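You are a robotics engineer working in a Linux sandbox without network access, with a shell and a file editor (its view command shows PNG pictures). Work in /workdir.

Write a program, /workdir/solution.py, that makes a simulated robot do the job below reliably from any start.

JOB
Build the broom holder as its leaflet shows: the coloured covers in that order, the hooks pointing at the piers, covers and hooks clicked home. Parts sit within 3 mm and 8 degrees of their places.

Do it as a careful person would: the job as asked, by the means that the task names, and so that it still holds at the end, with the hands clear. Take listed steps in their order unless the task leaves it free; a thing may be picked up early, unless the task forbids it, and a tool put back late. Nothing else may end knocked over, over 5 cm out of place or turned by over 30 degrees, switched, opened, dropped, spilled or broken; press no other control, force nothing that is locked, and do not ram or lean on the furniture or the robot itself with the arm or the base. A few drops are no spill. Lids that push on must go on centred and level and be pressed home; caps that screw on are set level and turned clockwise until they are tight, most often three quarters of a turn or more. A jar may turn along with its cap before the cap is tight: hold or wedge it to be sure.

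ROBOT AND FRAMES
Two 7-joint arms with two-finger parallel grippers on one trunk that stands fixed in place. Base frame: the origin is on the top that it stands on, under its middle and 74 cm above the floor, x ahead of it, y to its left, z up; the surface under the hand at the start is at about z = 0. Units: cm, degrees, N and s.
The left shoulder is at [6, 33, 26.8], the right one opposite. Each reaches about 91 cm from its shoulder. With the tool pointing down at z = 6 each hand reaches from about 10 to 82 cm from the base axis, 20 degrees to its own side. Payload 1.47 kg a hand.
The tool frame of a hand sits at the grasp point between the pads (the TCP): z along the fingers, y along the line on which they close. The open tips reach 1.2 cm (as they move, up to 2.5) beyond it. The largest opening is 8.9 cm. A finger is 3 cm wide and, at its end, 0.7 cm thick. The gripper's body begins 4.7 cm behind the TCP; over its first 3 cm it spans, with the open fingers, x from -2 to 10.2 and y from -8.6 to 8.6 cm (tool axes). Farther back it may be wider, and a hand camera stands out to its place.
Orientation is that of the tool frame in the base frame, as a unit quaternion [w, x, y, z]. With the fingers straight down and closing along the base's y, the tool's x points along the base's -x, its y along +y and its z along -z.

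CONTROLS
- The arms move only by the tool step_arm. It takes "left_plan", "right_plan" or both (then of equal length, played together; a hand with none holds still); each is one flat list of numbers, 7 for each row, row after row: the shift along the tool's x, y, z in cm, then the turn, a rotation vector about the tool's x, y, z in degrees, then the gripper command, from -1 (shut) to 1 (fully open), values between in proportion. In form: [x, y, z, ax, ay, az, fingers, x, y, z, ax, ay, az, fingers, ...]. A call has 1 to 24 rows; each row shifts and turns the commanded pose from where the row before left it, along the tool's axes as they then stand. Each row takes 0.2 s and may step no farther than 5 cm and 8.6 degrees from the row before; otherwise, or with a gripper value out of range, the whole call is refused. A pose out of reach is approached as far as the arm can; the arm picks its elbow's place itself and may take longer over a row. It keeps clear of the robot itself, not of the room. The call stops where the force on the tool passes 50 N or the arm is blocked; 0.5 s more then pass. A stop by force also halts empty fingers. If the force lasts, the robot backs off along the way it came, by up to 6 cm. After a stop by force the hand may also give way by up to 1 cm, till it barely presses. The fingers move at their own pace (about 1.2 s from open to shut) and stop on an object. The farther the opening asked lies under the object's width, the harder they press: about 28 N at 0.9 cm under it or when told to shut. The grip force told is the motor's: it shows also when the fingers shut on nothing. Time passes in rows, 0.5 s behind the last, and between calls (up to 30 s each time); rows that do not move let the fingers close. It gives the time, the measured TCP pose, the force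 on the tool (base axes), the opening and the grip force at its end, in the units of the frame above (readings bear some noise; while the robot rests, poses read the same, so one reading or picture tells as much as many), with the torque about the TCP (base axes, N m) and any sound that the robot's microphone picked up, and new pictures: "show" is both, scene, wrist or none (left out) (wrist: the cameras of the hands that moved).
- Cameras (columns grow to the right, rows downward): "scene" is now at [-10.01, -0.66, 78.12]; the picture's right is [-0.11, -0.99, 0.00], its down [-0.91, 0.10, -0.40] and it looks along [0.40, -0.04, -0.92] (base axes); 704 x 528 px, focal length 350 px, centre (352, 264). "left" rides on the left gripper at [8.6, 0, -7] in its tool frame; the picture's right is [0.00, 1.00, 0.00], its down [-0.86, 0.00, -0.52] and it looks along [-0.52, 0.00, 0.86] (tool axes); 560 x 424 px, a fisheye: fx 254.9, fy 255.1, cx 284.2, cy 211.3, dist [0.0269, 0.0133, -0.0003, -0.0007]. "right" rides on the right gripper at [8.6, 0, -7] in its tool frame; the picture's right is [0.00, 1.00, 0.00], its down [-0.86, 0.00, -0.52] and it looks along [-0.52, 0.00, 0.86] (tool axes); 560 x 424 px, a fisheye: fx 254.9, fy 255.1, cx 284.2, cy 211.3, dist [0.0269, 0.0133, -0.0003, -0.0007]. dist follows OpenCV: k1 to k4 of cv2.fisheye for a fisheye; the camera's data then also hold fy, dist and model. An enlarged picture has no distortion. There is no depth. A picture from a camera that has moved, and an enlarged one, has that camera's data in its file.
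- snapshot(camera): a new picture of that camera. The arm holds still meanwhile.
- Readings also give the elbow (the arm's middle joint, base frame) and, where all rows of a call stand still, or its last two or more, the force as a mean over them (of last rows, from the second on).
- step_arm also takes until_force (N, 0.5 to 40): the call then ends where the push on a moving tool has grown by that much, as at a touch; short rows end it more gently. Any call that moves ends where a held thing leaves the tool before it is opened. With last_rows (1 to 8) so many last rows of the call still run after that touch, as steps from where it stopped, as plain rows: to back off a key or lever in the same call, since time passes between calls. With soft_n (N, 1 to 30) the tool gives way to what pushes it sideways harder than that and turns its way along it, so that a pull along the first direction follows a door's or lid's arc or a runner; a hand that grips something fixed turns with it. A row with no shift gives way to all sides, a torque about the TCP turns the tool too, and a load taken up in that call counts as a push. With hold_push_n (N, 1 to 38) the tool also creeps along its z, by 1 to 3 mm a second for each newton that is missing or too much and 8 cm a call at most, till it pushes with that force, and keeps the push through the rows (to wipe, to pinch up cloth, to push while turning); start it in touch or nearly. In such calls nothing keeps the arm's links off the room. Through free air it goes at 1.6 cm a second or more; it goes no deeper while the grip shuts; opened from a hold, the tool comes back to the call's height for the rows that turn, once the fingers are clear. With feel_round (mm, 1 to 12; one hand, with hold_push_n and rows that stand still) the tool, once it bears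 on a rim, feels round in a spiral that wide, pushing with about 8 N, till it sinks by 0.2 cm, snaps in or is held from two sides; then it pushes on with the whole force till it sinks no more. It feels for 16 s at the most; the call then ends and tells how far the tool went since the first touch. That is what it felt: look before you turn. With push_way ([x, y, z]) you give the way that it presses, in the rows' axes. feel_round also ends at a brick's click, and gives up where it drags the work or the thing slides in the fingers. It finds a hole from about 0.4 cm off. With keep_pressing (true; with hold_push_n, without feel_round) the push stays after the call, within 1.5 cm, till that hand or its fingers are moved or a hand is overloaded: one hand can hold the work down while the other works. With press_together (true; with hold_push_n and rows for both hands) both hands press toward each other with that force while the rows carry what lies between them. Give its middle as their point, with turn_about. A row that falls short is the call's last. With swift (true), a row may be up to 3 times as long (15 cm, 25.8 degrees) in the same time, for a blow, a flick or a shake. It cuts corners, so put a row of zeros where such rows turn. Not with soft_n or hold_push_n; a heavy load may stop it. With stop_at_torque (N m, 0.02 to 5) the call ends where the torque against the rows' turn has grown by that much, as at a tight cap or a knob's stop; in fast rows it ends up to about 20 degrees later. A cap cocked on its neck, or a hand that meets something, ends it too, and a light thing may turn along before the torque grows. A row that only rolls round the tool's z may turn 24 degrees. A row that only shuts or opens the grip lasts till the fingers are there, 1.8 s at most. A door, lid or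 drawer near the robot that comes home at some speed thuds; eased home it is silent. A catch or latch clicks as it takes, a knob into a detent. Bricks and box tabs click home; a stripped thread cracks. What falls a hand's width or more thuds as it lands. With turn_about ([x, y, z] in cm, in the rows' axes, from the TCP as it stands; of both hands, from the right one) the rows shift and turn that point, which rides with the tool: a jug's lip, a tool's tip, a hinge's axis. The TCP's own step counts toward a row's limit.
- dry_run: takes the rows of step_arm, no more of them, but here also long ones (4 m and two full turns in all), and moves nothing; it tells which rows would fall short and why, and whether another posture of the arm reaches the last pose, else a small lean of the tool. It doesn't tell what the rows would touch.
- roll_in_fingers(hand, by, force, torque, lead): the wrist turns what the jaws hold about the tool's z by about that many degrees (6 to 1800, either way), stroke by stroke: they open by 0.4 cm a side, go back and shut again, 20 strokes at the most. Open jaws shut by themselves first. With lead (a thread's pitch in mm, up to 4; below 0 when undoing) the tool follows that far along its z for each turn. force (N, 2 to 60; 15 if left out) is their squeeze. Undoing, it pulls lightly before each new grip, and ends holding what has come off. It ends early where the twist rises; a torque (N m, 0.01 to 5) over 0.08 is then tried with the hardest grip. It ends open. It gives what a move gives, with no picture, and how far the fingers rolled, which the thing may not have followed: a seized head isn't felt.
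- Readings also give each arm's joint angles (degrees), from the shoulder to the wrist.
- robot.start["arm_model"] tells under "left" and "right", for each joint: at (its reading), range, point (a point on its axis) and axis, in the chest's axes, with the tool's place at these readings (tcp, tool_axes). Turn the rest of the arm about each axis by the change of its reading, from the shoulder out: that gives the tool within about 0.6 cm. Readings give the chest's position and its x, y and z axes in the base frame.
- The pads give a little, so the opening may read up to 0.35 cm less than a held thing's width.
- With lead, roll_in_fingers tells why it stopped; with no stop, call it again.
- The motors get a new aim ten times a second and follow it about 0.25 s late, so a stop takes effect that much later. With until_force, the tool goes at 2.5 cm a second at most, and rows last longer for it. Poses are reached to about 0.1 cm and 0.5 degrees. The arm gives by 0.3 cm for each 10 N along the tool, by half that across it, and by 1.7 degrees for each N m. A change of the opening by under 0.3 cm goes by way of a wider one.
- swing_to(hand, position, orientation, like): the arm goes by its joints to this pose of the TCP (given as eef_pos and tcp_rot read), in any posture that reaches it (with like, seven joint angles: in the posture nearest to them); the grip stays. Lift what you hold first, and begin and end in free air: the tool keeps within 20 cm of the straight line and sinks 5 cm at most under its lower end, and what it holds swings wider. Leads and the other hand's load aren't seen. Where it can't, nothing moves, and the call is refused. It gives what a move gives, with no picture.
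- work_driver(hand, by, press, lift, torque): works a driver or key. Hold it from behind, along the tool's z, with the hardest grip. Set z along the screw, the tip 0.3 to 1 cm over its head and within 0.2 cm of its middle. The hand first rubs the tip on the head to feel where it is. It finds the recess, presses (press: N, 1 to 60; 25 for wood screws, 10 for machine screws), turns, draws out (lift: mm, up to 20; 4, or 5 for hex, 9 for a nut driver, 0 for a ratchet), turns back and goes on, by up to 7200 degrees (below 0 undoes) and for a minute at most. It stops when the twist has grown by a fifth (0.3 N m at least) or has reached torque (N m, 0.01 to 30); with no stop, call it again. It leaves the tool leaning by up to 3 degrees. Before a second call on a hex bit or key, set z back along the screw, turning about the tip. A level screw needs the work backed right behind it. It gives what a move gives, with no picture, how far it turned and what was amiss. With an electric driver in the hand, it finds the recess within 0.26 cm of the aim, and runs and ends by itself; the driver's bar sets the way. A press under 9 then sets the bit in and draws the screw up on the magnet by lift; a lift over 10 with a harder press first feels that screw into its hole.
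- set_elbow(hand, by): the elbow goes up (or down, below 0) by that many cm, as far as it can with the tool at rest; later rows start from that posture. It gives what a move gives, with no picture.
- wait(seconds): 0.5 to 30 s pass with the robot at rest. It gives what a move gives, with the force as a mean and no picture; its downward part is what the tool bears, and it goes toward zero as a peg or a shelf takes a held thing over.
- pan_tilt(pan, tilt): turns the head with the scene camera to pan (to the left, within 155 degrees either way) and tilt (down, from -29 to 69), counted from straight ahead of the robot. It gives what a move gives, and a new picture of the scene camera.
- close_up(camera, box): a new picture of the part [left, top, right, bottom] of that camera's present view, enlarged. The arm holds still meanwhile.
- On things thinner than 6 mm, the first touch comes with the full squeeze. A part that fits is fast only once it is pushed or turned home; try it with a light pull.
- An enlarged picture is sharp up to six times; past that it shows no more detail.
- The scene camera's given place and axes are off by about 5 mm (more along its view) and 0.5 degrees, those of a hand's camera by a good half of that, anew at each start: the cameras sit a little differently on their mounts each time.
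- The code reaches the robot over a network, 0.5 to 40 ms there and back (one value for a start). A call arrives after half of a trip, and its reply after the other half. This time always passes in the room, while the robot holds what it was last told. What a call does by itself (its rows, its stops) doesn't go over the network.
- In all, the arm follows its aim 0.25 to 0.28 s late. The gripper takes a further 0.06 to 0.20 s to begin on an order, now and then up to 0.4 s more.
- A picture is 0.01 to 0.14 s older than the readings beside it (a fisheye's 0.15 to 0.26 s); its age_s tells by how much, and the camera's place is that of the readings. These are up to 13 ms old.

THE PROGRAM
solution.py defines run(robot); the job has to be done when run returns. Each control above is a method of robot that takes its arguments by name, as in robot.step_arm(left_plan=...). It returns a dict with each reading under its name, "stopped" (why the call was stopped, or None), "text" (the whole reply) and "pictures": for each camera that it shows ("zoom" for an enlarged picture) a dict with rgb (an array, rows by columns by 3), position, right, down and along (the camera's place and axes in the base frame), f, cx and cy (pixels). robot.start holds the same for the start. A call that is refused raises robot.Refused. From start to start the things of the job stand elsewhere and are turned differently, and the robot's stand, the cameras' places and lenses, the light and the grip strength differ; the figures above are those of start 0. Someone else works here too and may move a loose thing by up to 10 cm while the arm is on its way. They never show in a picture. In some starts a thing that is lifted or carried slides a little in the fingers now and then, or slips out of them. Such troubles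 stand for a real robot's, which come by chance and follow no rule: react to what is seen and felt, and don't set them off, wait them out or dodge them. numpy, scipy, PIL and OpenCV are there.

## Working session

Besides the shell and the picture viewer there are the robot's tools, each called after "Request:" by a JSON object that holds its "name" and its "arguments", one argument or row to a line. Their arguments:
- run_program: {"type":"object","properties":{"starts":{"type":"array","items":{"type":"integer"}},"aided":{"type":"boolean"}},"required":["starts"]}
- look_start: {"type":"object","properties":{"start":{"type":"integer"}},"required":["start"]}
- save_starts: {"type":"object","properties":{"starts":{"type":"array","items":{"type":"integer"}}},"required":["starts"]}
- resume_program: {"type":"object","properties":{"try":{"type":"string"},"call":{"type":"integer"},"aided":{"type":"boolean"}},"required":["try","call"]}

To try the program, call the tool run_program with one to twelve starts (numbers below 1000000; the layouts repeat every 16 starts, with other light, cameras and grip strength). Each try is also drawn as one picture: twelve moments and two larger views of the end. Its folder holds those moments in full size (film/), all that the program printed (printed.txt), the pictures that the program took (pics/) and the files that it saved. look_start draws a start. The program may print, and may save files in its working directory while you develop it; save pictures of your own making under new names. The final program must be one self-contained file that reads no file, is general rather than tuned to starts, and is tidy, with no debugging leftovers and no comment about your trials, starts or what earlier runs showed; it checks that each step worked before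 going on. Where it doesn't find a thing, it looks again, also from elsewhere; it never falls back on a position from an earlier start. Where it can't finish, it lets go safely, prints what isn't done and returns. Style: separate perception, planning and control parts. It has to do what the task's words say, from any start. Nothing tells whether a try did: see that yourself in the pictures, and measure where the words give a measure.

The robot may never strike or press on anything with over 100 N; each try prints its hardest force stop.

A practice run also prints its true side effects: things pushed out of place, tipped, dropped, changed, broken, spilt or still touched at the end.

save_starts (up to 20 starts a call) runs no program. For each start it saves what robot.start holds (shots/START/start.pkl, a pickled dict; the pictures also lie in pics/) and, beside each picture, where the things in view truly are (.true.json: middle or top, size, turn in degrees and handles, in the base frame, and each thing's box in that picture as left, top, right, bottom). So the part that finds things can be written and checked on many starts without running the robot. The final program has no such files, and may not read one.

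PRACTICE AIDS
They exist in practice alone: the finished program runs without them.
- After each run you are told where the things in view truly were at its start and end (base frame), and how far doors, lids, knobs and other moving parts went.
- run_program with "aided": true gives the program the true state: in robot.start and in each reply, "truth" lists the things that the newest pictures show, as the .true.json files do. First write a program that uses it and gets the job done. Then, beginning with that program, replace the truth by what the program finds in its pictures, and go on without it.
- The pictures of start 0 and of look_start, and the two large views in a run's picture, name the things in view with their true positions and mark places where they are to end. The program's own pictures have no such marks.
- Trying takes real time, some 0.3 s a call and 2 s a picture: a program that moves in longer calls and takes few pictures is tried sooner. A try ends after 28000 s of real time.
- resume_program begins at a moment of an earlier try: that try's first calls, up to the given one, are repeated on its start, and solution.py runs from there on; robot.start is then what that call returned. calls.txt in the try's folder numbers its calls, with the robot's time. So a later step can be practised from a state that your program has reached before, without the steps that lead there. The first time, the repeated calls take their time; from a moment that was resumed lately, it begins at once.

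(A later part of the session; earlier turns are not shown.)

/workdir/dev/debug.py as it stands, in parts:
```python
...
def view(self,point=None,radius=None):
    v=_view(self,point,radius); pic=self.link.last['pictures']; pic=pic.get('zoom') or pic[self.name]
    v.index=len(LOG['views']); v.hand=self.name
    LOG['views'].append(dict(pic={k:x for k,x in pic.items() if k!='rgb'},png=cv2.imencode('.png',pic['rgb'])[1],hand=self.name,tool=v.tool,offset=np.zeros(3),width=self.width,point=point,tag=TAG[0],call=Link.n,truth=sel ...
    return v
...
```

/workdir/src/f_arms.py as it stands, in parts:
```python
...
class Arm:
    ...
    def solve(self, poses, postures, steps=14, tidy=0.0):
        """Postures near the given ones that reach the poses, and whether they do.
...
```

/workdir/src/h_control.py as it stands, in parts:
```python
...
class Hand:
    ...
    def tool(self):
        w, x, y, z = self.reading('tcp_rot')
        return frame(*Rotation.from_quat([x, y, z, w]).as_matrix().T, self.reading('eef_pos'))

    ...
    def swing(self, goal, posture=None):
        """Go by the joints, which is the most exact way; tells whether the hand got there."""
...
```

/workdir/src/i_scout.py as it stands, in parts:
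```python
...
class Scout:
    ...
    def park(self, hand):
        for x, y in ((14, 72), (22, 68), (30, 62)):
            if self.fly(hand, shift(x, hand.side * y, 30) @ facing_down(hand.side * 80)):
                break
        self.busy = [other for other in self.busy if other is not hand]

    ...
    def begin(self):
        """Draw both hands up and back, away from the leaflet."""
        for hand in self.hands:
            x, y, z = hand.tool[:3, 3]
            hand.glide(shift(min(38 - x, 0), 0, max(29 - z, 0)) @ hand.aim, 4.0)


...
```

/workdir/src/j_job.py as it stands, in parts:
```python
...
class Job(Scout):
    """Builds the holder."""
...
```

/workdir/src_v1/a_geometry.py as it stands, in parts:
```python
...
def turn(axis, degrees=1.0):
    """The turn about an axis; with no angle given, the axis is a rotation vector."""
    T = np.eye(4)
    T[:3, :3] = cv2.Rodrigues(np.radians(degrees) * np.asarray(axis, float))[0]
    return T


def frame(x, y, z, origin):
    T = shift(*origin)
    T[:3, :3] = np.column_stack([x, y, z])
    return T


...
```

```bash
cd /workdir && cat src/j_job.py; cat dev/debug.py dev/lib.py dev/sum.sh mk.sh
```

```text
# --------------------------------------------------------------------------
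# Control 3: picking, fitting and checking, in the order of the leaflet
# --------------------------------------------------------------------------

class Job(Scout):
    """Builds the holder."""

    HOVER = 0.35  # how far above the first contact a guarded descent begins
    AIMS = np.vstack([np.zeros((2, 3)), ring(0.17, 0, corners=6)[[0, 3, 1, 4, 2, 5]]])  # the tries at a seat
    PATIENCE = 9000.0  # seconds on the robot's clock

    def __init__(self, robot):
        super().__init__(robot)
        self.failed = []  # the tool poses at which a pick went wrong
        self.mislaid = []  # parts to be looked for, near their last poses
        self.unsure = True  # whether the table has to be surveyed
        self.tries_left = 0  # to fit the part that is held, before it is put down
        self.presses = Counter()

    # ---- picking

    def approach(self, part, target):
        """Bring a hand to where it can see a part and take it with a grip that suits the target."""
        source = lying_site(self.world, part)
        plans = plan_picks(self.nearest_first(part.middle), part.kind, source, target)
        fresh = (plan for plan in plans if not any((np.array(gap(plan[2][1], T)) < (0.6, 12)).all() for T in self.failed))
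        for hand, grip, path, postures in itertools.islice(fresh, 12):
            hand.set_opening(source.opening(path[1], grip.width))
            if self.go(hand, path[0], postures[0]) and hand.can_glide(path[1:]):
                return hand, grip, path
        return None

    def confirm(self, hand, part):
        """See that a part still lies where it was found; gives the small move by which it is off."""
        view, others = hand.view(part.middle, 4.5), self.world.near(part.middle, 12, part)
        guess = slid([view], part.kind.shape, part.pose, 0.5, others)
        T, share = fit_shape([view], part.kind.shape, guess, level_doubt(0.3, 0.01, 3), (0.25, 0.12, 0.06), others)
        if share < 0.5:
            self.mislay(part)
            raise Setback(f'the {part.name} was not where it had been')
        move, part.pose = T @ inverse(part.pose), T
        return move

    def mislay(self, part):
        self.world.loose.remove(part)
        self.mislaid.append(part)

    def pick(self, part, hand, grip, path):
        """Take the part from where the hand hovers, and lift it clear."""
        back, at, lifted = self.confirm(hand, part) @ path
        if gap(back, hand.aim)[0] > 0.1:
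            hand.swing(back)
        hand.glide(at, 0.5, until_force=6.0)
        reached, wide = gap(hand.tool, at)[0] < 0.45, hand.opening
        if reached:
            hand.set_opening(0)
        if not reached or abs(hand.width - grip.width) > 0.35:
            self.failed.append(at)
            hand.set_opening(wide)
            hand.glide(back, 1.0)
            self.mislay(part)
            raise Setback(f'the {part.name} was not gripped')
        held = inverse(grip.pose)
        off = difference(inverse(hand.tool) @ at @ held, held) * [1, 0, 1, 0, 1, 0]
        self.world.loose.remove(part)
        hand.load, hand.held_width = Part(part.kind, nudge(held, off), part.colour), hand.width
        hand.glide(lifted, 0.5, until_force=25.0)

    # ---- carrying

    def sight_load(self, hand, lower=None):
        """Measure how the part sits in the fingers; a touch may suggest how much lower it is than thought."""
        guess, kind = hand.tool @ hand.load.pose, hand.load.kind
        view = hand.view(carry(guess, kind.shape.middle), 4.0)
        guess = view.tool @ hand.load.pose
        hand.load.pose = inverse(view.tool) @ find_load(view, kind, guess, None if lower is None else guess[2, 3] - lower)

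    def bring(self, hand, site, suits=lambda pose: True):
        """Carry the load to above the best of a site's poses, one that suits if there is any; gives that pose."""
        held = hand.load.pose
        for leeway in site.leeways:
            some, others = itertools.tee(itertools.islice(site.ways(hand, inverse(held), hand.width, leeway), 16))
            ways = itertools.chain((way for way in some if suits(way[1][1] @ held)), others)
            for _, (back, at, lifted), postures in itertools.islice(ways, 6):
                if self.go(hand, lifted, postures[2]) and hand.can_glide([at, back]):
                    return at @ held
        raise NoWay(f'there is no way to bring the {hand.load.name} to its place')

    def deliver(self, hand, site, **wishes):
        """Bring the load to a site and measure it there; plans anew if it has slid in the fingers."""
        for _ in range(3):
            held = hand.load.pose
            pose = self.bring(hand, site, **wishes)
            self.sight_load(hand)
            if alike(hand.load.kind, held, hand.load.pose, 0.3, 5):
                break
        return pose

    def let_go(self, hand, site):
        """Open the fingers and draw them back along themselves."""
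        opening = site.opening(hand.tool, hand.width)
        hand.load = None
        hand.set_opening(opening)
        tips = carry(hand.aim, finger_points(hand.width))[:, 2].min()
        hand.glide(hand.aim @ shift(0, 0, -max((CRUISE - tips) / -hand.aim[2, 2], 4.0)), 1.0)

    def put_down(self, hand, site):
        """Set the load down at a resting site."""
        part = hand.load
        pose = self.deliver(hand, site, suits=lambda T: leads_on(self.world, self.hands, Part(part.kind, T, part.colour)))
        goal = pose @ inverse(part.pose)
        hand.swing(shift(0, 0, 1.0) @ goal)
        hand.glide(shift(0, 0, -0.8) @ goal, 0.15, until_force=2.5)
        self.let_go(hand, site)
        self.mislaid.append(Part(part.kind, pose, part.colour))

    def set_down_here(self, hand):
        """Lower the load till it touches something, and let go."""
        part = hand.load
        hand.glide(shift(0, 0, -hand.aim[2, 3]) @ hand.aim, 0.4, until_force=2.5)
        hand.load = None
        hand.set_opening(hand.width + 1.5)
        self.mislaid.append(Part(part.kind, hand.tool @ part.pose, part.colour))
        self.rise(hand)

    def get_rid(self, hand):
        """Put the load down somewhere, as well as the grip on it allows."""
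        part = Part(hand.load.kind, hand.tool @ hand.load.pose)
        rests = (*part.kind.rests, (facing_down(0) @ hand.load.pose, 3.0))
        try:
            self.put_down(hand, resting_site(self.world, [hand], part, rests))
        except NoWay:
            self.set_down_here(hand)

    # ---- fitting

    def push(self, hand, goal, clicks, forces=(4.0, 7.0, 10.0)):
        """Lower the hand in ever firmer touches till it is at the goal, or a part snaps; gives its height above it."""
        before = self.link.clicks
        for force in forces:
            hand.glide(shift(0, 0, -0.5) @ goal, 0.2, until_force=force)
            above = hand.tool[2, 3] - goal[2, 3]
            if self.link.clicks > before:
                return 0.0
            if above < 0.15 and not clicks:
                break
        return above

    def insert(self, hand):
        """Fit the load to one of its seats."""
        world, part, kind = self.world, hand.load, hand.load.kind
        pose = self.deliver(hand, seat_site(world, part))
        for aside in self.AIMS:
            pose = self.sight_rail(hand) @ pose
            goal = shift(*aside) @ pose @ inverse(part.pose)
            hover = shift(0, 0, kind.entry + self.HOVER) @ goal
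            if not hand.swing(hover):
                raise Setback(f'the {part.name} did not get to its seat')
            above = self.push(hand, goal, kind.clicks)
            if above < 0.5 * min(kind.entry, 1.0):
                break
            self.rise(hand, 0.5)
            self.sight_load(hand, above - kind.entry)
        else:
            self.tries_left = 0
            raise Setback(f'the {part.name} did not go in')
        self.let_go(hand, seat_site(world, part))
        part.pose = min(world.seats_for(kind, part.colour), key=lambda seat: misfit(kind, world.rail @ seat, pose)[0])
        world.fitted.append(part)
        self.check_fit(hand, part, [hand.view(carry(world.rail, part.middle), 4.5)])

    def sits_home(self, views, part):
        """Whether a fitted part is seen in its seat."""
        seat = self.world.rail @ part.pose
        others = self.world.near(seat[:3, 3], 14, part)
        T, share = fit_shape(views, part.kind.shape, seat, [0.1, 0.1, 0.3, 2, 2, 3], (0.3, 0.15, 0.08), others)
        return share > 0.45 and alike(part.kind, T, seat, 0.25, 6)

    def check_fit(self, hand, part, views):
        """See a part in its seat; if these views do not show it there, it has to be looked for."""
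        if self.sits_home(views, part):
            return
        self.world.fitted.remove(part)
        self.mislaid.append(Part(part.kind, self.world.rail @ part.pose, part.colour))
        self.sight_rail(hand)
        raise Setback(f'the {part.name} is not seen in its seat')

    def press(self, part):
        """Press a fitted part down with the shut finger tips."""
        self.presses[part] += 1
        for hand in self.nearest_first(carry(self.world.rail, part.middle)):
            for _, (above, at), postures in itertools.islice(pressing_ways(self.world, hand, part), 3):
                if self.go(hand, above, postures[0]):
                    above, at = self.sight_rail(hand) @ np.array([above, at])
                    hand.set_opening(0)
                    if hand.swing(shift(0, 0, 0.6) @ at):
                        self.push(hand, shift(0, 0, -0.5) @ at, True, (4.0, 8.0, 12.0))
                    return hand.glide(above)

    def unclicked(self):
        """The covers and hooks that may not have snapped home, the likeliest first."""
        parts = [part for part in self.world.fitted[::-1] if part.kind.clicks]
        return sorted(parts, key=self.presses.__getitem__) if self.link.clicks < len(parts) else []

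    # ---- the order of the work

    def fetch(self, kind):
        """Pick up the handiest part of a kind; if none can go straight to its seat, lay one down afresh."""
        world = self.world
        parts = sorted((part for part in world.loose if part.kind is kind),
                       key=lambda part: (world.floor(part.middle) < PLATE_Z, abs(part.pose[2, 2]) < 0.9, -part.middle[1]))
        for part in parts:
            plan = self.approach(part, seat_site(world, part))
            if plan:
                self.tries_left = 2
                return self.pick(part, *plan)
        for rests, part in itertools.product((kind.rests[:1], kind.rests[1:]), parts):
            site = resting_site(world, self.hands, part, rests)
            plan = self.approach(part, site)
            if plan:
                self.pick(part, *plan)
                return self.put_down(plan[0], site)
        self.failed.clear()
        world.loose = [part for part in world.loose if part.kind is not kind]
        self.unsure = True
        raise Setback(f'no {kind.name} is found that can be gripped')

    def look_for(self, part):
        """Look for a part round its last pose; if it is not there, the whole table has to be surveyed."""
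        lacking = self.world.lacking(part.kind, part.colour)
        self.inspect(part.middle, part.material)
        self.unsure |= self.world.lacking(part.kind, part.colour) >= lacking > 0

    def check_all(self):
        """See all covers and hooks in their seats; they keep the rollers and axles in theirs."""
        hand = self.nearest_first(self.world.rail[:3, 3])[0]
        views = self.rail_views(hand)
        self.world.rail = align_rail(views, self.world.rail, 0.8, self.world.on_rail())[0]
        for part in [part for part in self.world.fitted if part.kind.clicks]:
            self.check_fit(hand, part, views)

    def advance(self):
        """Do the next thing that the job needs; tells whether it is done."""
        world = self.world
        hand = next((hand for hand in self.hands if hand.load), None)
        kind = next((kind for kind in STEPS if world.seats_for(kind)), None)
        to_press = [part for part in self.unclicked() if self.presses[part] < 2]
        if hand and self.tries_left:
            self.tries_left -= 1
            self.insert(hand)
        elif hand:
            self.get_rid(hand)
        elif self.mislaid:
            self.look_for(self.mislaid.pop())
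        elif self.unsure:
            self.survey()
            self.unsure = False
        elif to_press:
            self.press(to_press[0])
        elif kind:
            self.fetch(kind)
        else:
            self.check_all()
            return True
        return False

    def build(self):
        self.begin()
        setbacks = 0
        while setbacks < 40 and self.link.readings['t'] < self.PATIENCE:
            try:
                if self.advance():
                    return
            except (Setback, self.link.robot.Refused) as setback:
                print(f'Trying again: {setback}.')
                setbacks += 1
                if isinstance(setback, Slip):
                    self.mislaid.append(setback.part)

    def finish(self):
        """Let go of everything, clear the hands away and tell what is not done."""
        for hand in self.hands:
            if hand.load:
                with contextlib.suppress(Setback):
                    self.get_rid(hand)
        for hand in list(self.busy):
            self.park(hand)
        for kind in STEPS:
            if self.world.seats_for(kind):
                print(f'Not done: {len(self.world.seats_for(kind))} of the {kind.name}s are not fitted.')
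        if self.unclicked():
            print('Not done: not all covers and hooks were heard to click home.')


def run(robot):
    job = Job(robot)
    try:
        job.build()
    finally:
        job.finish()
# ---- development wrappers (not part of the final program)
import pickle,time,traceback
np.set_printoptions(precision=2,suppress=True,linewidth=200)
LOG=dict(views=[],events=[]); T0=time.time(); TAG=['']; TRACE=open('trace.txt','w'); DEPTH=[0]; FITS=[]
def say(*a): print(f'[{time.time()-T0:4.0f} c{Link.n} v{len(LOG["views"])}]'+' '*DEPTH[0],*[round(float(x),2) if isinstance(x,float) else x for x in a],file=TRACE,flush=True)
Link.n=0; LIMIT=[1100,3000]
_call=Link.call
def call(self,control,**kw):
    try: r=_call(self,control,**kw)
    except self.robot.Refused as e:
        say('REFUSED',control,kw.get('hand'),np.round(kw.get('position',0),1),str(e)[:200]); raise
    Link.n+=1; self.last=r
    if Link.n>LIMIT[0] or time.time()-T0>LIMIT[1]: LIMIT[:]=1e9,1e9; raise KeyboardInterrupt('watchdog')
    for l in r['text'].splitlines():
        if l.lower().startswith('heard'): say('   ',l)
    if r.get('stopped'):
        h=kw.get('hand') or ('left' if 'left_plan' in kw else 'right')
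        soft='as much as was asked' in r['stopped']
        say('    touch' if soft else '    STOPPED '+r['stopped'][:200],control,kw.get('until_force'),np.array(r[h+'_eef_pos']),'F',r[h+'_contact_force'])
    return r
Link.call=call
_view=Hand.view
def view(self,point=None,radius=None):
    v=_view(self,point,radius); pic=self.link.last['pictures']; pic=pic.get('zoom') or pic[self.name]
    v.index=len(LOG['views']); v.hand=self.name
    LOG['views'].append(dict(pic={k:x for k,x in pic.items() if k!='rgb'},png=cv2.imencode('.png',pic['rgb'])[1],hand=self.name,tool=v.tool,offset=np.zeros(3),width=self.width,point=point,tag=TAG[0],call=Link.n,truth=self.link.last.get('truth')))
    return v
Hand.view=view
_can=Hand.can_glide
def can(self,goals):
    ok=_can(self,goals)
    if not ok: say('  cannot glide',self.name,goals[0][:3,3],'head %.0f tilt %.0f'%(heading(goals[0][:3,0]),tilt_of(goals[0])),self.link.last['text'][28:130].replace('\n',' '))
    return ok
Hand.can_glide=can
_travel=Hand.travel
def travel(self,goal,*a):
    ok=_travel(self,goal,*a)
    if not ok: say('  no travel',self.name,goal[:3,3])
    return ok
Hand.travel=travel
def state(w):
    return dict(rail=w.rail,leaflet=w.leaflet,trays=list(w.trays or []),cloths=[c.corners for c in w.cloths],loose=[(p.kind.name,p.pose,p.colour) for p in w.loose],fitted=[(p.kind.name,p.pose,p.colour) for p in w.fitted])
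def dump(job):
    LOG['hands']={h.name:dict(mount=h.camera.mount,hue=h.camera.table_hue,offset=np.zeros(3)) for h in job.hands}
    LOG['start']={k:v for k,v in job.link.robot.start.items() if k!='pictures'}
    pickle.dump(LOG,open('log.pkl','wb'))
_fit=fit_shape
NAMES={AXLE:'axle',ROLLER:'roller',COVER:'cover',HOOK:'hook',RAIL:'rail',RAIL_HOLES:'holes'}
def fit_shape(views,shape,T,*a,**k):
    r=_fit(views,shape,T,*a,**k); FITS.append((NAMES.get(shape),[v.index for v in views],T,r[0],float(r[1]))); return r
def show(x):
    if isinstance(x,Hand): return x.name
    if isinstance(x,Part): return f'{x.name}@{x.middle.round(1)}'
    if isinstance(x,Kind): return x.name
    if isinstance(x,Grip): return f'grip(w{x.width} c{x.cost:.2f})'
    if isinstance(x,np.ndarray):
        if x.shape==(4,4): return f'T{x[:3,3].round(2)}'
        if x.shape==(3,4,4): return f'at{x[1][:3,3].round(2)} tilt{tilt_of(x[1]):.0f}'
        return str(x.round(2))
    if isinstance(x,(tuple,list)): return ' '.join(show(y) for y in x)
    if isinstance(x,(float,np.floating)): return f'{x:.2f}'
    return str(x) if isinstance(x,(str,bool,np.bool_,int)) else ''
def traced(cls,name,enter=False,after=None):
    f=getattr(cls,name)
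    def g(self,*a,**k):
        old=TAG[0]; n=len(LOG['events']); TAG[0]=f'{name}{n}'; ev=dict(name=name,tag=TAG[0],before=state(self.world),call=Link.n,load=[(h.load.kind.name,h.load.pose) for h in self.hands if h.load],hands={h.name:(h.posture,h.tool,h.width) for h in self.hands}); LOG['events'].append(ev); m=len(FITS); args=show(a)
        if enter: say(f'{name}#{n}',args); DEPTH[0]+=1
        try:
            r=f(self,*a,**k)
        except Setback as e:
            say(f'{name}#{n} SETBACK',e,[round(x[4],2) for x in FITS[m:][-3:]]); raise
        finally:
            TAG[0]=old; DEPTH[0]-=enter; ev['fits']=FITS[m:][-60:]; ev['after']=state(self.world)
        if after or not enter: say(f'{name}#{n}','->' if enter else args+' ->',after(self,a,r,FITS[m:],ev) if after else show(r))
        return r
    setattr(cls,name,g)
def lastfit(self,a,r,F,ev): return f'{show(r) if not isinstance(r,np.ndarray) else ""} d{difference(F[-1][3],F[-1][2]).round(2)} share {F[-1][4]:.2f}'
def moved(self,a,r,F,ev): return f'd{difference(r@F[-1][3],F[-1][3])[[0,1,5]].round(2)} share {F[-1][4]:.2f}'
def loaded(self,a,r,F,ev):
    h=a[0]; return f'd{difference(h.tool@h.load.pose,h.tool@ev["load"][0][1]).round(2)} share {F[0][4]:.2f}/{max(f[4] for f in F):.2f} n{len(F)} w{h.width} tilt{tilt_of(h.tool):.0f} '+true_off(self,h)
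def true_off(self,h):
    t=self.link.last.get('truth')
    if not t: return ''
    t=t['things'] if isinstance(t,dict) else t
    m=carry(h.tool,h.load.middle); t=[x for x in t if 'centre' in x]
    if not t: return ''
    x=min(t,key=lambda x:np.linalg.norm(x['centre']-m)); return f"TRUE {(x['centre']-m).round(2)} {x.get('size')}"
def stock(self,a,r,F,ev):
    w=self.world; return f'rail {w.rail[:3,3].round(2)} {heading(w.rail[:3,0]):.1f} {w.order} '+str({k.name:sum(p.kind is k for p in w.loose) for k in STEPS})
def found(self,a,r,F,ev):
    n=len(ev['before']['loose']); return show(self.world.loose[n:])+str([round(float(p.pose[2,2]),2) for p in self.world.loose[n:]])+f' best {max([f[4] for f in F],default=0):.2f}'
traced(Scout,'survey',True,stock); traced(Scout,'inspect',False,found)
for n in ('approach','bring','push'): traced(Job,n)
for n in ('pick','insert','put_down','get_rid','set_down_here','press','fetch','look_for','check_all'): traced(Job,n,True)
traced(Job,'confirm',False,moved); traced(Scout,'sight_rail',False,moved); traced(Job,'sight_load',False,loaded); traced(Job,'sits_home',False,lastfit)
_init=Job.__init__
def init(self,robot): _init(self,robot); Job.last=self
Job.__init__=init
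_run=run
def run(robot):
    try: _run(robot)
    except KeyboardInterrupt: say('WATCHDOG')
    except Exception: say(traceback.format_exc()); raise
    finally:
        job=Job.last; say('END clicks',job.link.clicks,'fitted',len(job.world.fitted),'t',job.link.readings['t']); dump(job)
import glob,pickle,sys,time,os
for f in sorted(glob.glob('/workdir/src/*.py')): exec(compile(open(f).read(),f,'exec'))
def q2T(q,p):
    T=shift(*p); T[:3,:3]=Rotation.from_quat([q[1],q[2],q[3],q[0]]).as_matrix(); return T
def draw(view,items,crop=None,size=400,gain=1.0,others=()):
    """items: list of (shape,T); crop: (point, half width cm)"""
    im=np.clip(255*(view.image/255)**(1/gain),0,255).astype(np.uint8)[:,:,::-1].copy()
    if crop is not None:
        c=view.project(np.array(crop[0],float)); w=crop[1]*view.scale(np.array(crop[0],float))
    else: c=view.size/2; w=view.size[0]/2
    s=size/2/w
    M=np.array([[s,0,size/2-s*c[0]],[0,s,size/2-s*c[1]]])
    im=cv2.warpAffine(im,M,(size,size),flags=cv2.INTER_CUBIC)
    for shape,T in items:
        P,n,c_=expected_edges(view,shape,T,others,spacing=max(1.5,4/s))
        for u in view.project(carry(T,P))@M[:,:2].T+M[:,2]:
            x,y=int(round(u[0])),int(round(u[1]))
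            if 0<=x<size and 0<=y<size: im[y,x]=(0,255,0); im[y,max(x-1,0)]=(0,255,0)
    return im
def sheet(ims,cols,path='pics/a.png'):
    ims=list(ims)
    while len(ims)%cols: ims.append(np.zeros_like(ims[0]))
    cv2.imwrite(path,np.vstack([np.hstack(ims[i:i+cols]) for i in range(0,len(ims),cols)]))
np.set_printoptions(precision=3,suppress=True,linewidth=200)
def source(pic,mount):
    c=HandCamera(pic,np.eye(4)); c.mount=mount; return c
def survey(run):
    d=pickle.load(open(sorted(glob.glob(f'/workdir/runs/*{run}/survey.pkl'))[-1],'rb')); m={}
    vs=[]
    for v in d['views']:
        w=View(v['pic'],v['tool'],m.setdefault(v['hand'],source(v['pic'],v['mount'])),placed(finger_solids(v['width'])+PALM[:1],v['tool'])); w.hand=v['hand']; vs.append(w)
    return vs,d
def truth(layout):
    import json
    seen={}
    for c in ['scene','left','right']:
        for t in json.load(open(f'/workdir/shots/{layout%16}/pics/000_{c}.true.json'))['things']: seen[(t['name'],tuple(t['centre']))]=t
    return list(seen.values())
KINDS={k.name:k for k in (AXLES,ROLLERS,COVERS,HOOKS)}
class Log:
    def __init__(self,run):
        self.dir=sorted(glob.glob(f'/workdir/runs/*{run}/log.pkl'))[-1]; self.d=d=pickle.load(open(self.dir,'rb')); self.events=d['events']; self.src={}
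    def view(self,k):
        v=self.d['views'][k]; pic=dict(v['pic'],rgb=cv2.imdecode(v['png'],1)); h=self.d['hands'][v['hand']]
        if v['hand'] not in self.src:
            p0=next(x for x in self.d['views'] if x['hand']==v['hand'])
            self.src[v['hand']]=source(dict(p0['pic'],rgb=np.zeros((424,560,3))),h['mount']); self.src[v['hand']].table_hue=h['hue']
        tool=shift(*(h['offset']-v['offset']))@v['tool']
        w=View(pic,tool,self.src[v['hand']],placed(finger_solids(v['width'])+PALM[:1],tool)); w.index=k; w.hand=v['hand']; w.point=v['point']; w.tag=v['tag']; w.width=v['width']; return w
    def tagged(self,tag): return [self.view(k) for k,v in enumerate(self.d['views']) if v['tag']==tag]
    def tags(self): return list(dict.fromkeys(v['tag'] for v in self.d['views']))
    def world(self,st=None):
        st=st or (self.events[0][1] if isinstance(self.events[0],tuple) else next(e for e in self.events if e['name']=='survey')['after']); s=self.d['start']
        w=World(HEAD_STAND+Arm(s,'left').column+Arm(s,'right').column)
        w.rail,w.leaflet,w.trays,w.order=st['rail'],st['leaflet'],st['trays'],list(COLOURS); w.cloths=[Solid(c) for c in st['cloths']]
        w.loose=[Part(KINDS[n],T,c) for n,T,c in st['loose']]; w.fitted=[Part(KINDS[n],T,c) for n,T,c in st['fitted']]
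        return w
#!/bin/sh
# summary of the newest run of these starts
for s in "$@"; do d=$(ls -d /workdir/runs/*_start$s | tail -1); echo "== $d"; grep -h "SETBACK\|STOPPED\|WATCHDOG\|Traceback\|Error\|END\|survey.*->\|press#\|put_down#\|look_for#\|pop\|thud" $d/trace.txt | cut -c1-170 | head -${N:-25}
echo "  refused $(grep -c REFUSED $d/trace.txt) notravel $(grep -c 'no travel' $d/trace.txt) noglide $(grep -c 'cannot glide' $d/trace.txt) inspects $(grep -c inspect# $d/trace.txt) pushes $(grep -c push# $d/trace.txt)"; done
#!/bin/sh
cd /workdir; cat src/*.py dev/debug.py "$@" > solution.py; python3 -m py_compile solution.py && python3 -m pyflakes solution.py 2>/dev/null | head; rm -rf __pycache__
```

```bash
cd /workdir && ls runs | tail -12; ls runs/016_start228; grep -v "touch step_arm\|REFUSED\|confirm#\|pick#" runs/016_start228/trace.txt | cut -c1-190 | awk 'NR>75' | head -150
```

```text
014_start225
014_start226
015_start225
016_start227
016_start228
016_start229
016_start230
017_start227
017_start228
017_start229
017_start230
018_start227
calls.txt
film
film.png
log.pkl
pics
printed.txt
solution.py
trace.txt
[ 632 c322 v78]  sight_rail#89 left -> d[ 0.    0.03 -0.  ] share 0.84
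[ 632 c322 v78]  insert#83 SETBACK the roller is not seen in its seat [0.92, 0.92, 0.84]
[ 632 c322 v78] look_for#90 roller@[ 28.7 -13.2   4.6]
[ 652 c334 v82]  inspect#91 [ 28.65 -13.24   4.56] black -> [] best 0.67
[ 652 c334 v82] fetch#92 cover
[ 664 c341 v82]  approach#93 blue cover@[ 28.1 -26.7   0.9]  -> right grip(w3.8 c0.72) at[ 28.4  -26.53   3.25] tilt15
[ 675 c346 v83] insert#96 right
[ 677 c348 v83]  bring#97 right  -> T[ 28.68 -14.71   6.  ]
[ 680 c350 v84]  sight_load#98 right -> d[-0.   -0.02 -0.13 -0.38 -0.    0.02] share 0.88/0.88 n1 w3.8 tilt15 TRUE [0.02 0.11 0.1 ] [4.8, 3.8, 1.1]
[ 682 c351 v85]  sight_rail#99 right -> d[-0.01  0.04 -0.13] share 0.85
[ 686 c353 v85]      heard: snap
[ 686 c353 v85]  push#100 right T[ 28.63 -14.35   8.97] True -> 0.00
[ 691 c357 v86]  sits_home#101  blue cover@[14.5  1.4  6.6] -> True d[-0.04 -0.07 -0.14 -0.05 -0.08  0.25] share 0.86
[ 691 c357 v86] fetch#102 cover
[ 693 c359 v86]  approach#103 yellow cover@[ 37.3 -27.3   1. ]  -> right grip(w3.8 c0.61) at[ 37.33 -27.28   3.02] tilt0
[ 703 c364 v87] insert#106 right
[ 706 c366 v87]  bring#107 right  -> T[28.43  1.32  6.  ]
[ 708 c368 v88]  sight_load#108 right -> d[ 0.01 -0.03 -0.07 -0.71 -0.03  0.07] share 0.78/0.78 n1 w3.8 tilt0 TRUE [ 0.03 -0.03  0.13] [4.8, 3.8, 1.1]
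[ 710 c369 v89]  sight_rail#109 right -> d[-0.04  0.03  0.13] share 0.92
[ 714 c371 v89]      heard: snap
[ 714 c371 v89]  push#110 right T[28.39  1.32  8.79] True -> 0.00
[ 719 c375 v90]  sits_home#111  yellow cover@[-1.5  1.4  6.6] -> True d[-0.02 -0.07 -0.18 -0.98  0.09  0.05] share 0.94
[ 719 c375 v90] fetch#112 cover
[ 721 c377 v90]  approach#113 red cover@[ 37.3 -35.7   0.9]  -> right grip(w3.8 c0.61) at[ 37.32 -35.68   3.02] tilt0
[ 731 c382 v91] insert#116 right
[ 734 c384 v91]  bring#117 right  -> T[28.27  9.36  6.  ]
[ 736 c386 v92]  sight_load#118 right -> d[ 0.01 -0.02 -0.1  -0.32  0.04  0.02] share 0.83/0.83 n1 w3.8 tilt0 TRUE [ 0.01 -0.    0.07] [4.8, 3.8, 1.1]
[ 738 c387 v93]  sight_rail#119 right -> d[-0.01  0.01 -0.09] share 0.93
[ 742 c389 v93]      heard: snap
[ 742 c389 v93]  push#120 right T[28.27  9.31  8.81] True -> 0.00
[ 747 c393 v94]  sits_home#121  red cover@[-9.5  1.4  6.6] -> True d[-0.01 -0.13 -0.16 -0.9  -0.08  0.27] share 0.93
[ 747 c393 v94] fetch#122 cover
[ 749 c395 v94]  approach#123 green cover@[ 30.3 -35.7   0.9]  -> right grip(w3.8 c0.61) at[ 30.33 -35.69   3.02] tilt0
[ 758 c400 v95] insert#126 right
[ 760 c402 v95]  bring#127 right  -> T[28.49 -6.63  6.  ]
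[ 762 c404 v96]  sight_load#128 right -> d[ 0.   -0.02 -0.06 -0.63 -0.03 -0.02] share 0.76/0.76 n1 w3.8 tilt0 TRUE [ 0.02 -0.02  0.11] [4.8, 3.8, 1.1]
[ 764 c405 v97]  sight_rail#129 right -> d[-0.01 -0.04 -0.06] share 0.84
[ 768 c407 v97]      heard: snap
[ 768 c407 v97]  push#130 right T[28.48 -6.71  8.71] True -> 0.00
[ 772 c411 v98]  sits_home#131  green cover@[6.5 1.4 6.6] -> True d[-0.03 -0.12 -0.15 -0.89 -0.1   0.16] share 0.90
[ 772 c411 v98] fetch#132 hook
[ 797 c415 v98]  approach#133 hook@[ 10.6 -22.9   2.2]  -> right grip(w1.9 c1.85) at[ 11.16 -22.84   6.62] tilt15
[ 807 c420 v99] insert#136 right
[ 810 c421 v99]    no travel right [24.34 16.27 16.36]
[ 813 c422 v99]    no travel right [24.34 16.27 16.36]
[ 815 c423 v99]    no travel right [24.34 16.27 16.36]
[ 817 c424 v99]    no travel right [24.44  8.27 16.36]
[ 820 c425 v99]    no travel right [24.53  0.27 16.36]
[ 823 c426 v99]    no travel right [24.63 -7.73 16.36]
[ 826 c427 v99]    no travel right [ 24.73 -15.73  16.36]
[ 828 c428 v99]    no travel right [24.34 16.27 16.36]
[ 828 c428 v99]  bring#137 SETBACK there is no way to bring the hook to its place []
[ 828 c428 v99]  insert#136 SETBACK there is no way to bring the hook to its place []
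[ 828 c428 v99] insert#138 right
[ 829 c429 v99]    no travel right [24.34 16.27 16.36]
[ 832 c430 v99]    no travel right [24.34 16.27 16.36]
[ 835 c431 v99]    no travel right [24.34 16.27 16.36]
[ 838 c432 v99]    no travel right [24.44  8.27 16.36]
[ 841 c433 v99]    no travel right [24.53  0.27 16.36]
[ 844 c433 v99]    no travel right [24.63 -7.73 16.36]
[ 846 c433 v99]    no travel right [ 24.73 -15.73  16.36]
[ 847 c433 v99]    no travel right [24.34 16.27 16.36]
[ 847 c433 v99]  bring#139 SETBACK there is no way to bring the hook to its place []
[ 847 c433 v99]  insert#138 SETBACK there is no way to bring the hook to its place []
[ 847 c433 v99] get_rid#140 right
[ 847 c433 v99]  put_down#141 right 
[ 851 c433 v99]     no travel right [37.92 -7.18 16.36]
[ 857 c433 v99]     no travel right [ 43.92 -47.68  16.36]
[ 863 c433 v99]     no travel right [ 43.57 -48.52  16.36]
[ 869 c434 v99]     no travel right [ 47.93 -27.98  16.36]
[ 875 c434 v99]     no travel right [ 43.7  -47.51  16.36]
[ 885 c439 v99]   bring#142 right  -> T[ 43.21 -48.17   0.  ]
[ 888 c441 v100]   sight_load#143 right -> d[-0.03  0.04 -0.43  0.29  0.23 -0.06] share 0.45/0.76 n43 w1.9 tilt15 TRUE [-0.07  0.08  0.08] [1.6, 2.3, 4.5]
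[ 895 c443 v100]   bring#144 right  -> T[ 43.21 -48.17   0.  ]
[ 897 c445 v101]   sight_load#145 right -> d[-0.   -0.   -0.   -0.02  0.04 -0.06] share 0.75/0.75 n1 w1.9 tilt15 TRUE [-0.01  0.09  0.1 ] [1.6, 2.3, 4.5]
[ 901 c449 v101] look_for#146 hook@[ 43.5 -48.    2.3]
[ 916 c461 v105]  inspect#147 [ 43.5  -48.     2.25] black -> hook@[ 45.3 -47.    0.7][0.25] best 0.76
[ 916 c461 v105] fetch#148 hook
[ 928 c466 v105]    no travel left [ 21.81 -27.39  12.31]
[ 934 c473 v105]  approach#149 hook@[ 21.9 -27.4   2.7]  -> right grip(w1.1 c0.47) at[ 21.85 -27.42   5.18] tilt0
[ 943 c478 v106] insert#152 right
[ 945 c479 v106]    no travel right [24.43 -8.22 14.56]
[ 949 c481 v106]    no travel right [24.33 -0.22 14.56]
[ 953 c485 v106]  bring#153 right  -> T[23.9   7.77  2.1 ]
[ 956 c487 v107]  sight_load#154 right -> d[-0.09  0.   -0.31  0.08  1.27  0.04] share 0.66/0.76 n43 w1.2 tilt0 TRUE [ 4.07  1.42 -5.11] [4.8, 3.8, 1.1]
[ 958 c489 v107]  bring#155 right  -> T[23.9   7.77  2.1 ]
[ 960 c491 v108]  sight_load#156 right -> d[0.   0.   0.   0.04 0.03 0.03] share 0.68/0.68 n1 w1.2 tilt1 TRUE [ 4.07  1.43 -5.42] [4.8, 3.8, 1.1]
[ 961 c492 v109]  sight_rail#157 right -> d[-0.   -0.08  0.04] share 0.91
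[ 965 c494 v109]      heard: snap
[ 965 c494 v109]  push#158 right T[24.2   7.7   7.18] True -> 0.00
[ 969 c498 v110]  sits_home#159  hook@[-8.  -2.7  4.4] -> True d[ 0.01 -0.01 -0.06  0.34  0.28 -0.22] share 0.76
[ 969 c498 v110] fetch#160 hook
[ 973 c501 v110]  approach#161 hook@[ 23.7 -34.    2.7]  -> right grip(w1.1 c0.51) at[ 24.01 -34.     5.18] tilt15
[ 981 c506 v111] insert#164 right
[ 983 c508 v111]  bring#165 right  -> T[ 24.2  -16.31   2.1 ]
[ 985 c510 v112]  sight_load#166 right -> d[-0.15  0.   -0.03 -0.07  2.54  0.07] share 0.79/0.79 n1 w1.2 tilt15 TRUE [ 4.11  1.49 -5.4 ] [4.8, 3.8, 1.1]
[ 986 c511 v113]  sight_rail#167 right -> d[-0.02 -0.01  0.12] share 0.75
[ 993 c514 v113]      heard: snap
[ 993 c514 v113]  push#168 right T[ 24.83 -16.32   6.95] True -> 0.00
[ 998 c518 v114]  sits_home#169  hook@[16.  -2.7  4.4] -> True d[ 0.02 -0.02 -0.09  0.07  0.55  0.34] share 0.71
[ 998 c518 v114] fetch#170 hook
[1002 c521 v114]  approach#171 hook@[ 19.5 -40.1   2.7]  -> right grip(w1.1 c0.53) at[ 20.14 -40.01   4.93] tilt30
[1010 c526 v115] insert#174 right
[1014 c529 v115]  bring#175 right  -> T[23.74 15.67  2.1 ]
[1018 c531 v116]  sight_load#176 right -> d[-0.26  0.   -0.05 -0.08  5.29 -0.01] share 0.79/0.85 n43 w1.2 tilt30 TRUE [0.01 0.03 0.12] [1.6, 2.3, 4.5]
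[1020 c533 v116]  bring#177 right  -> T[23.74 15.67  2.1 ]
[1022 c535 v117]  sight_load#178 right -> d[ 0.02  0.    0.    0.05 -0.33 -0.01] share 0.87/0.87 n1 w1.2 tilt25 TRUE [-0.06  0.02  0.07] [1.6, 2.3, 4.5]
[1023 c536 v118]  sight_rail#179 right -> d[ 0.03  0.02 -0.07] share 0.59
[1029 c538 v118]      heard: snap
[1029 c538 v118]  push#180 right T[24.5  15.71  6.71] True -> 0.00
[1030 c539 v118]      heard: pop
[1033 c542 v119]  sits_home#181  hook@[-16.   -2.7   4.4] -> True d[ 0.   -0.02  0.05  0.22  0.17  0.98] share 0.70
[1033 c542 v119] press#182 hook@[-16.   -2.7   4.4]
[1055 c558 v123]  sight_rail#183 SETBACK the rail could not be made out [0.94, 0.94, 0.08]
[1055 c558 v123]  press#182 SETBACK the rail could not be made out [0.94, 0.94, 0.08]
[1055 c558 v123] press#184 hook@[16.  -2.7  4.4]
[1077 c573 v127]  sight_rail#185 SETBACK the rail was not where it had been [0.31, 0.38, 0.33]
[1077 c573 v127]  press#184 SETBACK the rail was not where it had been [0.31, 0.38, 0.33]
[1077 c573 v127] press#186 hook@[-8.  -2.7  4.4]
[1081 c576 v128]  sight_rail#187 right -> d[-0.03  0.06  0.71] share 0.78
[1089 c581 v128]  push#188 right T[23.85  7.65  8.94] True 4.00 8.00 12.00 -> 0.10
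[1090 c582 v128] press#189 green cover@[6.5 1.4 6.6]
[1093 c585 v129]  sight_rail#190 right -> d[0.1  0.03 0.08] share 0.81
[1100 c589 v129]  push#191 right T[28.53 -6.76  9.44] True 4.00 8.00 12.00 -> 0.11
[1101 c590 v129] press#192 red cover@[-9.5  1.4  6.6]
[1117 c602 v133]  sight_rail#193 SETBACK the rail was not where it had been [0.38, 0.41, 0.31]
[1117 c602 v133]  press#192 SETBACK the rail was not where it had been [0.38, 0.41, 0.31]
[1117 c602 v133] press#194 yellow cover@[-1.5  1.4  6.6]
[1121 c605 v134]  sight_rail#195 right -> d[ 0.07 -0.21 -0.13] share 0.64
[1129 c609 v134]  push#196 right T[28.33  9.21  9.44] True 4.00 8.00 12.00 -> 0.09
[1130 c610 v134] press#197 blue cover@[14.5  1.4  6.6]
[1142 c620 v137]    no travel right [22.13 15.42 18.75]
[1148 c623 v138]  sight_rail#198 SETBACK the rail was not where it had been [0.47, 0.25, 0.22]
[1148 c623 v138]  press#197 SETBACK the rail was not where it had been [0.47, 0.25, 0.22]
[1148 c623 v138] press#199 hook@[-16.   -2.7   4.4]
[1167 c635 v142]  sight_rail#200 SETBACK the rail was not where it had been [0.24, 0.32, 0.37]
[1167 c635 v142]  press#199 SETBACK the rail was not where it had been [0.24, 0.32, 0.37]
[1167 c635 v142] press#201 hook@[16.  -2.7  4.4]
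[1171 c638 v143]  sight_rail#202 right -> d[0.04 0.07 0.04] share 0.49
[1174 c642 v143]  push#203 right T[24.12 -8.34  8.94] True 4.00 8.00 12.00 -> -0.46
[1175 c643 v143] press#204 hook@[-8.  -2.7  4.4]
[1197 c658 v147]  sight_rail#205 SETBACK the rail could not be made out [0.33, 0.32, 0.17]
[1197 c658 v147]  press#204 SETBACK the rail could not be made out [0.33, 0.32, 0.17]
[1197 c658 v147] press#206 green cover@[6.5 1.4 6.6]
[1201 c661 v148]  sight_rail#207 left -> d[-0.16 -0.02  0.22] share 0.63
[1211 c666 v148]  push#208 left T[28.48  1.11  9.44] True 4.00 8.00 12.00 -> 0.11
[1212 c667 v148] press#209 red cover@[-9.5  1.4  6.6]
[1229 c679 v152]  sight_rail#210 SETBACK the rail was not where it had been [0.31, 0.35, 0.3]
[1229 c679 v152]  press#209 SETBACK the rail was not where it had been [0.31, 0.35, 0.3]
[1229 c679 v152] press#211 yellow cover@[-1.5  1.4  6.6]
```

View /workdir/start0/pics/000_scene.png

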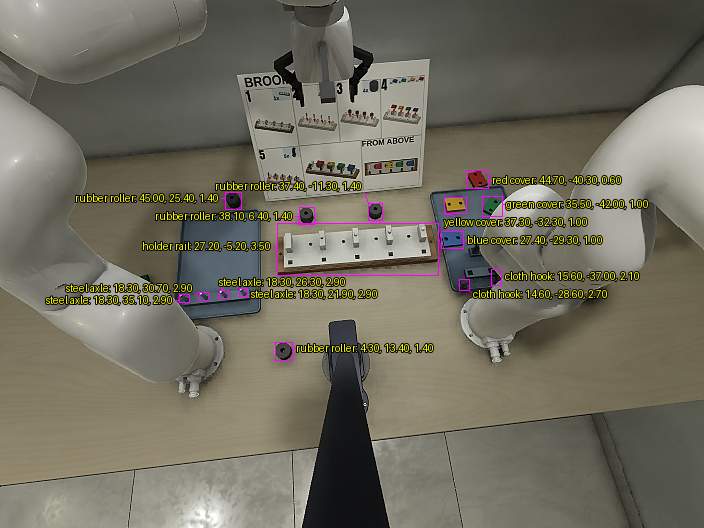

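```bash
cd /workdir && cat runs/016_start2*/trace.txt | grep REFUSED | sed 's/.*\] //' | cut -c1-230 | sed 's/[0-9.]\+/N/g' | sort | uniq -c | sort -rn | head -20; sed -n '/insert#136/,/bring#137/p' runs/016_start228/trace.txt | cut -c1-260 | head -30; ls runs/017_start227 runs/018_start227
```

```text
    232 it found no way there; nothing moved
[ 807 c420 v99] insert#136 right
[ 808 c420 v99]  REFUSED swing_to right [22.6 20.  47.9] it found no way there; nothing moved
[ 810 c421 v99]  REFUSED swing_to right [22.6 20.  47.9] it found no way there; nothing moved
[ 810 c421 v99]    no travel right [24.34 16.27 16.36]
[ 810 c421 v99]  REFUSED swing_to right [17.1 25.8 44.2] it found no way there; nothing moved
[ 811 c421 v99]  REFUSED swing_to right [25.6 16.3 45.7] it found no way there; nothing moved
[ 811 c421 v99]  REFUSED swing_to right [14.6 20.4 47. ] it found no way there; nothing moved
[ 811 c421 v99]  REFUSED swing_to right [24.4 14.6 46. ] it found no way there; nothing moved
[ 812 c422 v99]  REFUSED swing_to right [14.5 20.8 51.1] it found no way there; nothing moved
[ 813 c422 v99]  REFUSED swing_to right [25.1 14.4 50. ] it found no way there; nothing moved
[ 813 c422 v99]    no travel right [24.34 16.27 16.36]
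[ 813 c422 v99]  REFUSED swing_to right [14.6 20.9 50.9] it found no way there; nothing moved
[ 814 c422 v99]  REFUSED swing_to right [25.2 14.4 50. ] it found no way there; nothing moved
[ 815 c423 v99]  REFUSED swing_to right [14.5 21.2 54.7] it found no way there; nothing moved
[ 815 c423 v99]  REFUSED swing_to right [25.7 14.1 53.7] it found no way there; nothing moved
[ 815 c423 v99]    no travel right [24.34 16.27 16.36]
[ 815 c423 v99]  REFUSED swing_to right [18.7 22.9 48.8] it found no way there; nothing moved
[ 817 c424 v99]  REFUSED swing_to right [18.7 22.9 48.8] it found no way there; nothing moved
[ 817 c424 v99]    no travel right [24.44  8.27 16.36]
[ 817 c424 v99]  REFUSED swing_to right [17.4 20.8 41.3] it found no way there; nothing moved
[ 818 c424 v99]  REFUSED swing_to right [21.6 19.2 51.7] it found no way there; nothing moved
[ 818 c424 v99]  REFUSED swing_to right [16.6 20.6 43.1] it found no way there; nothing moved
[ 818 c424 v99]  REFUSED swing_to right [21.3 19.1 52.7] it found no way there; nothing moved
[ 818 c424 v99]  REFUSED swing_to right [15.  20.3 47.7] it found no way there; nothing moved
[ 818 c424 v99]  REFUSED swing_to right [20.5 19.1 55.4] it found no way there; nothing moved
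[ 820 c425 v99]  REFUSED swing_to right [17.4 22.4 47.2] it found no way there; nothing moved
[ 820 c425 v99]  REFUSED swing_to right [23.  19.3 57.7] it found no way there; nothing moved
[ 820 c425 v99]    no travel right [24.53  0.27 16.36]
[ 820 c425 v99]  REFUSED swing_to right [19.5 18.6 46.5] it found no way there; nothing moved
[ 821 c425 v99]  REFUSED swing_to right [24.4 17.4 56.7] it found no way there; nothing moved
runs/017_start227:
film
film.png
pics
printed.txt
solution.py
trace.txt

runs/018_start227:
calls.txt
film
film.png
pics
printed.txt
room.png
solution.py
trace.txt
```

```bash
cd /workdir && sed -n '410,425p' runs/016_start228/calls.txt | cut -c1-300; grep -n "STOPPED" -B6 -A3 runs/016_start227/trace.txt | cut -c1-220 | head -60; python3 - <<'E'
import pickle
d=pickle.load(open('runs/016_start228/log.pkl','rb'))
import pprint
s=d['start']
pprint.pprint(s['arm_model']['right'],width=200)
E
```

```text
410 664.2 s wait
411 664.2 s close_up
412 678.5 s step_arm
413 680.5 s swing_to
414 682.5 s swing_to
415 682.6 s dry_run
416 683.9 s wait
417 683.9 s close_up
418 687.1 s step_arm
419 688.4 s step_arm
420 692.9 s step_arm
421 694.5 s swing_to
422 695.6 s swing_to
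423 696.7 s swing_to
424 698.2 s swing_to
425 699.6 s swing_to
395-[1709 c937 v219] fetch#299 hook
396-[1712 c938 v219]    no travel right [ 28.05 -44.41  12.35]
397-[1715 c942 v219]  approach#300 hook@[ 43.7 -35.3   1.2]  -> right grip(w1.1 c0.68) at[ 42.22 -36.22   3.36] tilt45
398-[1715 c942 v219]  pick#301 hook@[ 43.7 -35.3   1.2] right grip(w1.1 c0.68) at[ 42.22 -36.22   3.36] tilt45
399-[1716 c944 v220]   confirm#302 right hook@[ 43.7 -35.3   1.2] -> d[-0.05 -0.04  0.02] share 0.84
400-[1724 c948 v220] insert#303 right
401:[1727 c950 v220]      STOPPED stopped (right hand): the force on the tool passed its limit at 50 N (the readings are from after the stop); the commanded pose is now the measured one swing_to None [ 57.37 -16.21  56.9
402-[1727 c950 v220]    no travel right [17.61 19.71 14.44]
403:[1728 c951 v220]      STOPPED stopped (right hand): the force on the tool passed its limit at 50 N (the readings are from after the stop); the commanded pose is now the measured one swing_to None [ 56.27 -10.95  56.5
404-[1728 c951 v220]    no travel right [17.61 19.71 14.44]
405-[1730 c952 v220]  REFUSED swing_to right [17.6 19.7 14.4] it found no way there; nothing moved
406-[1730 c952 v220]    no travel right [17.61 19.71 14.44]
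{'at': [73.9, -42.5, -45.1, 132.08, -28.93, 81.91, -138.21],
 'axis': [[0.0, 0.0, 1.0], [-0.9608, 0.2774, 0.0], [-0.1874, -0.6491, 0.7373], [-0.5333, 0.6976, 0.4786], [0.7379, 0.6602, -0.1401], [-0.6669, 0.7452, -0.0005], [0.0007, 0.0, -1.0]],
 'point': [[6.0, -33.0, 0.0], [6.0, -33.0, 0.0], [0.51, -52.02, 21.61], [4.84, -50.42, 24.11], [33.32, -29.97, 26.03], [33.32, -29.97, 26.03], [38.99, -24.9, 16.33]],
 'range': [[-175.0, 175.0], [-116.0, 118.0], [-175.0, 175.0], [-3.0, 181.0], [-175.0, 175.0], [-95.0, 178.0], [-175.0, 175.0]],
 'slides': [False, False, False, False, False, False, False],
 'tcp': [39.0, -24.9, 1.35],
 'tool_axes': [[-1.0, -0.0005, -0.0007], [-0.0005, 1.0, 0.0], [0.0007, 0.0, -1.0]]}
```

View /workdir/runs/016_start227/film.png

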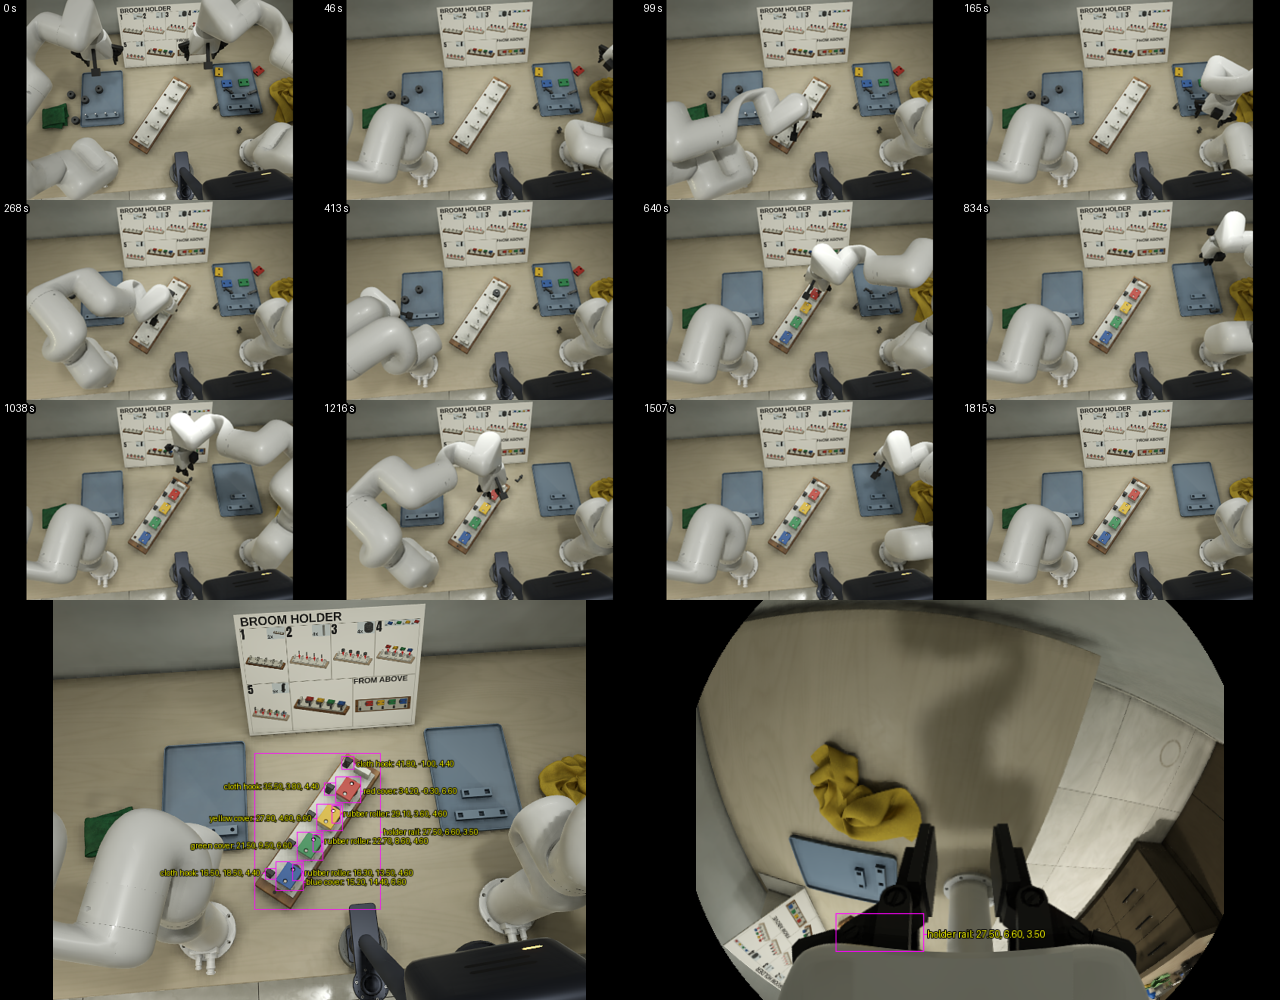

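```bash
cd /workdir && cat > dev/exp6.py <<'E'
def run(robot):
    job=Job(robot); job.begin()
    left,right=job.hands; job.park(left); ims=[]
    for pos,h,up in (((30,-25,45),0,0),((30,-22,45),35,0),((28,-40,45),-40,0)):
        z=turn(Z,h)[:3,:3]@X; x=-Z
        T=frame(x,np.cross(z,x),z,pos)
        ok=False
        for q in [right.posture,*right.arm.seeds]:
            qq,good=right.arm.solve(T[None],[q],steps=60,tidy=0.3)
            if good[0] and right.swing(T,qq[0]): ok=True; break
        print(ok,right.tool[:3,3],right.posture)
        right.view(); ims.append(job.link.last['pictures']['right']['rgb'][:,:,::-1])
    cv2.imwrite('room.png',np.hstack(ims))
E
./mk.sh dev/exp6.py
```

```text
(no output)
```

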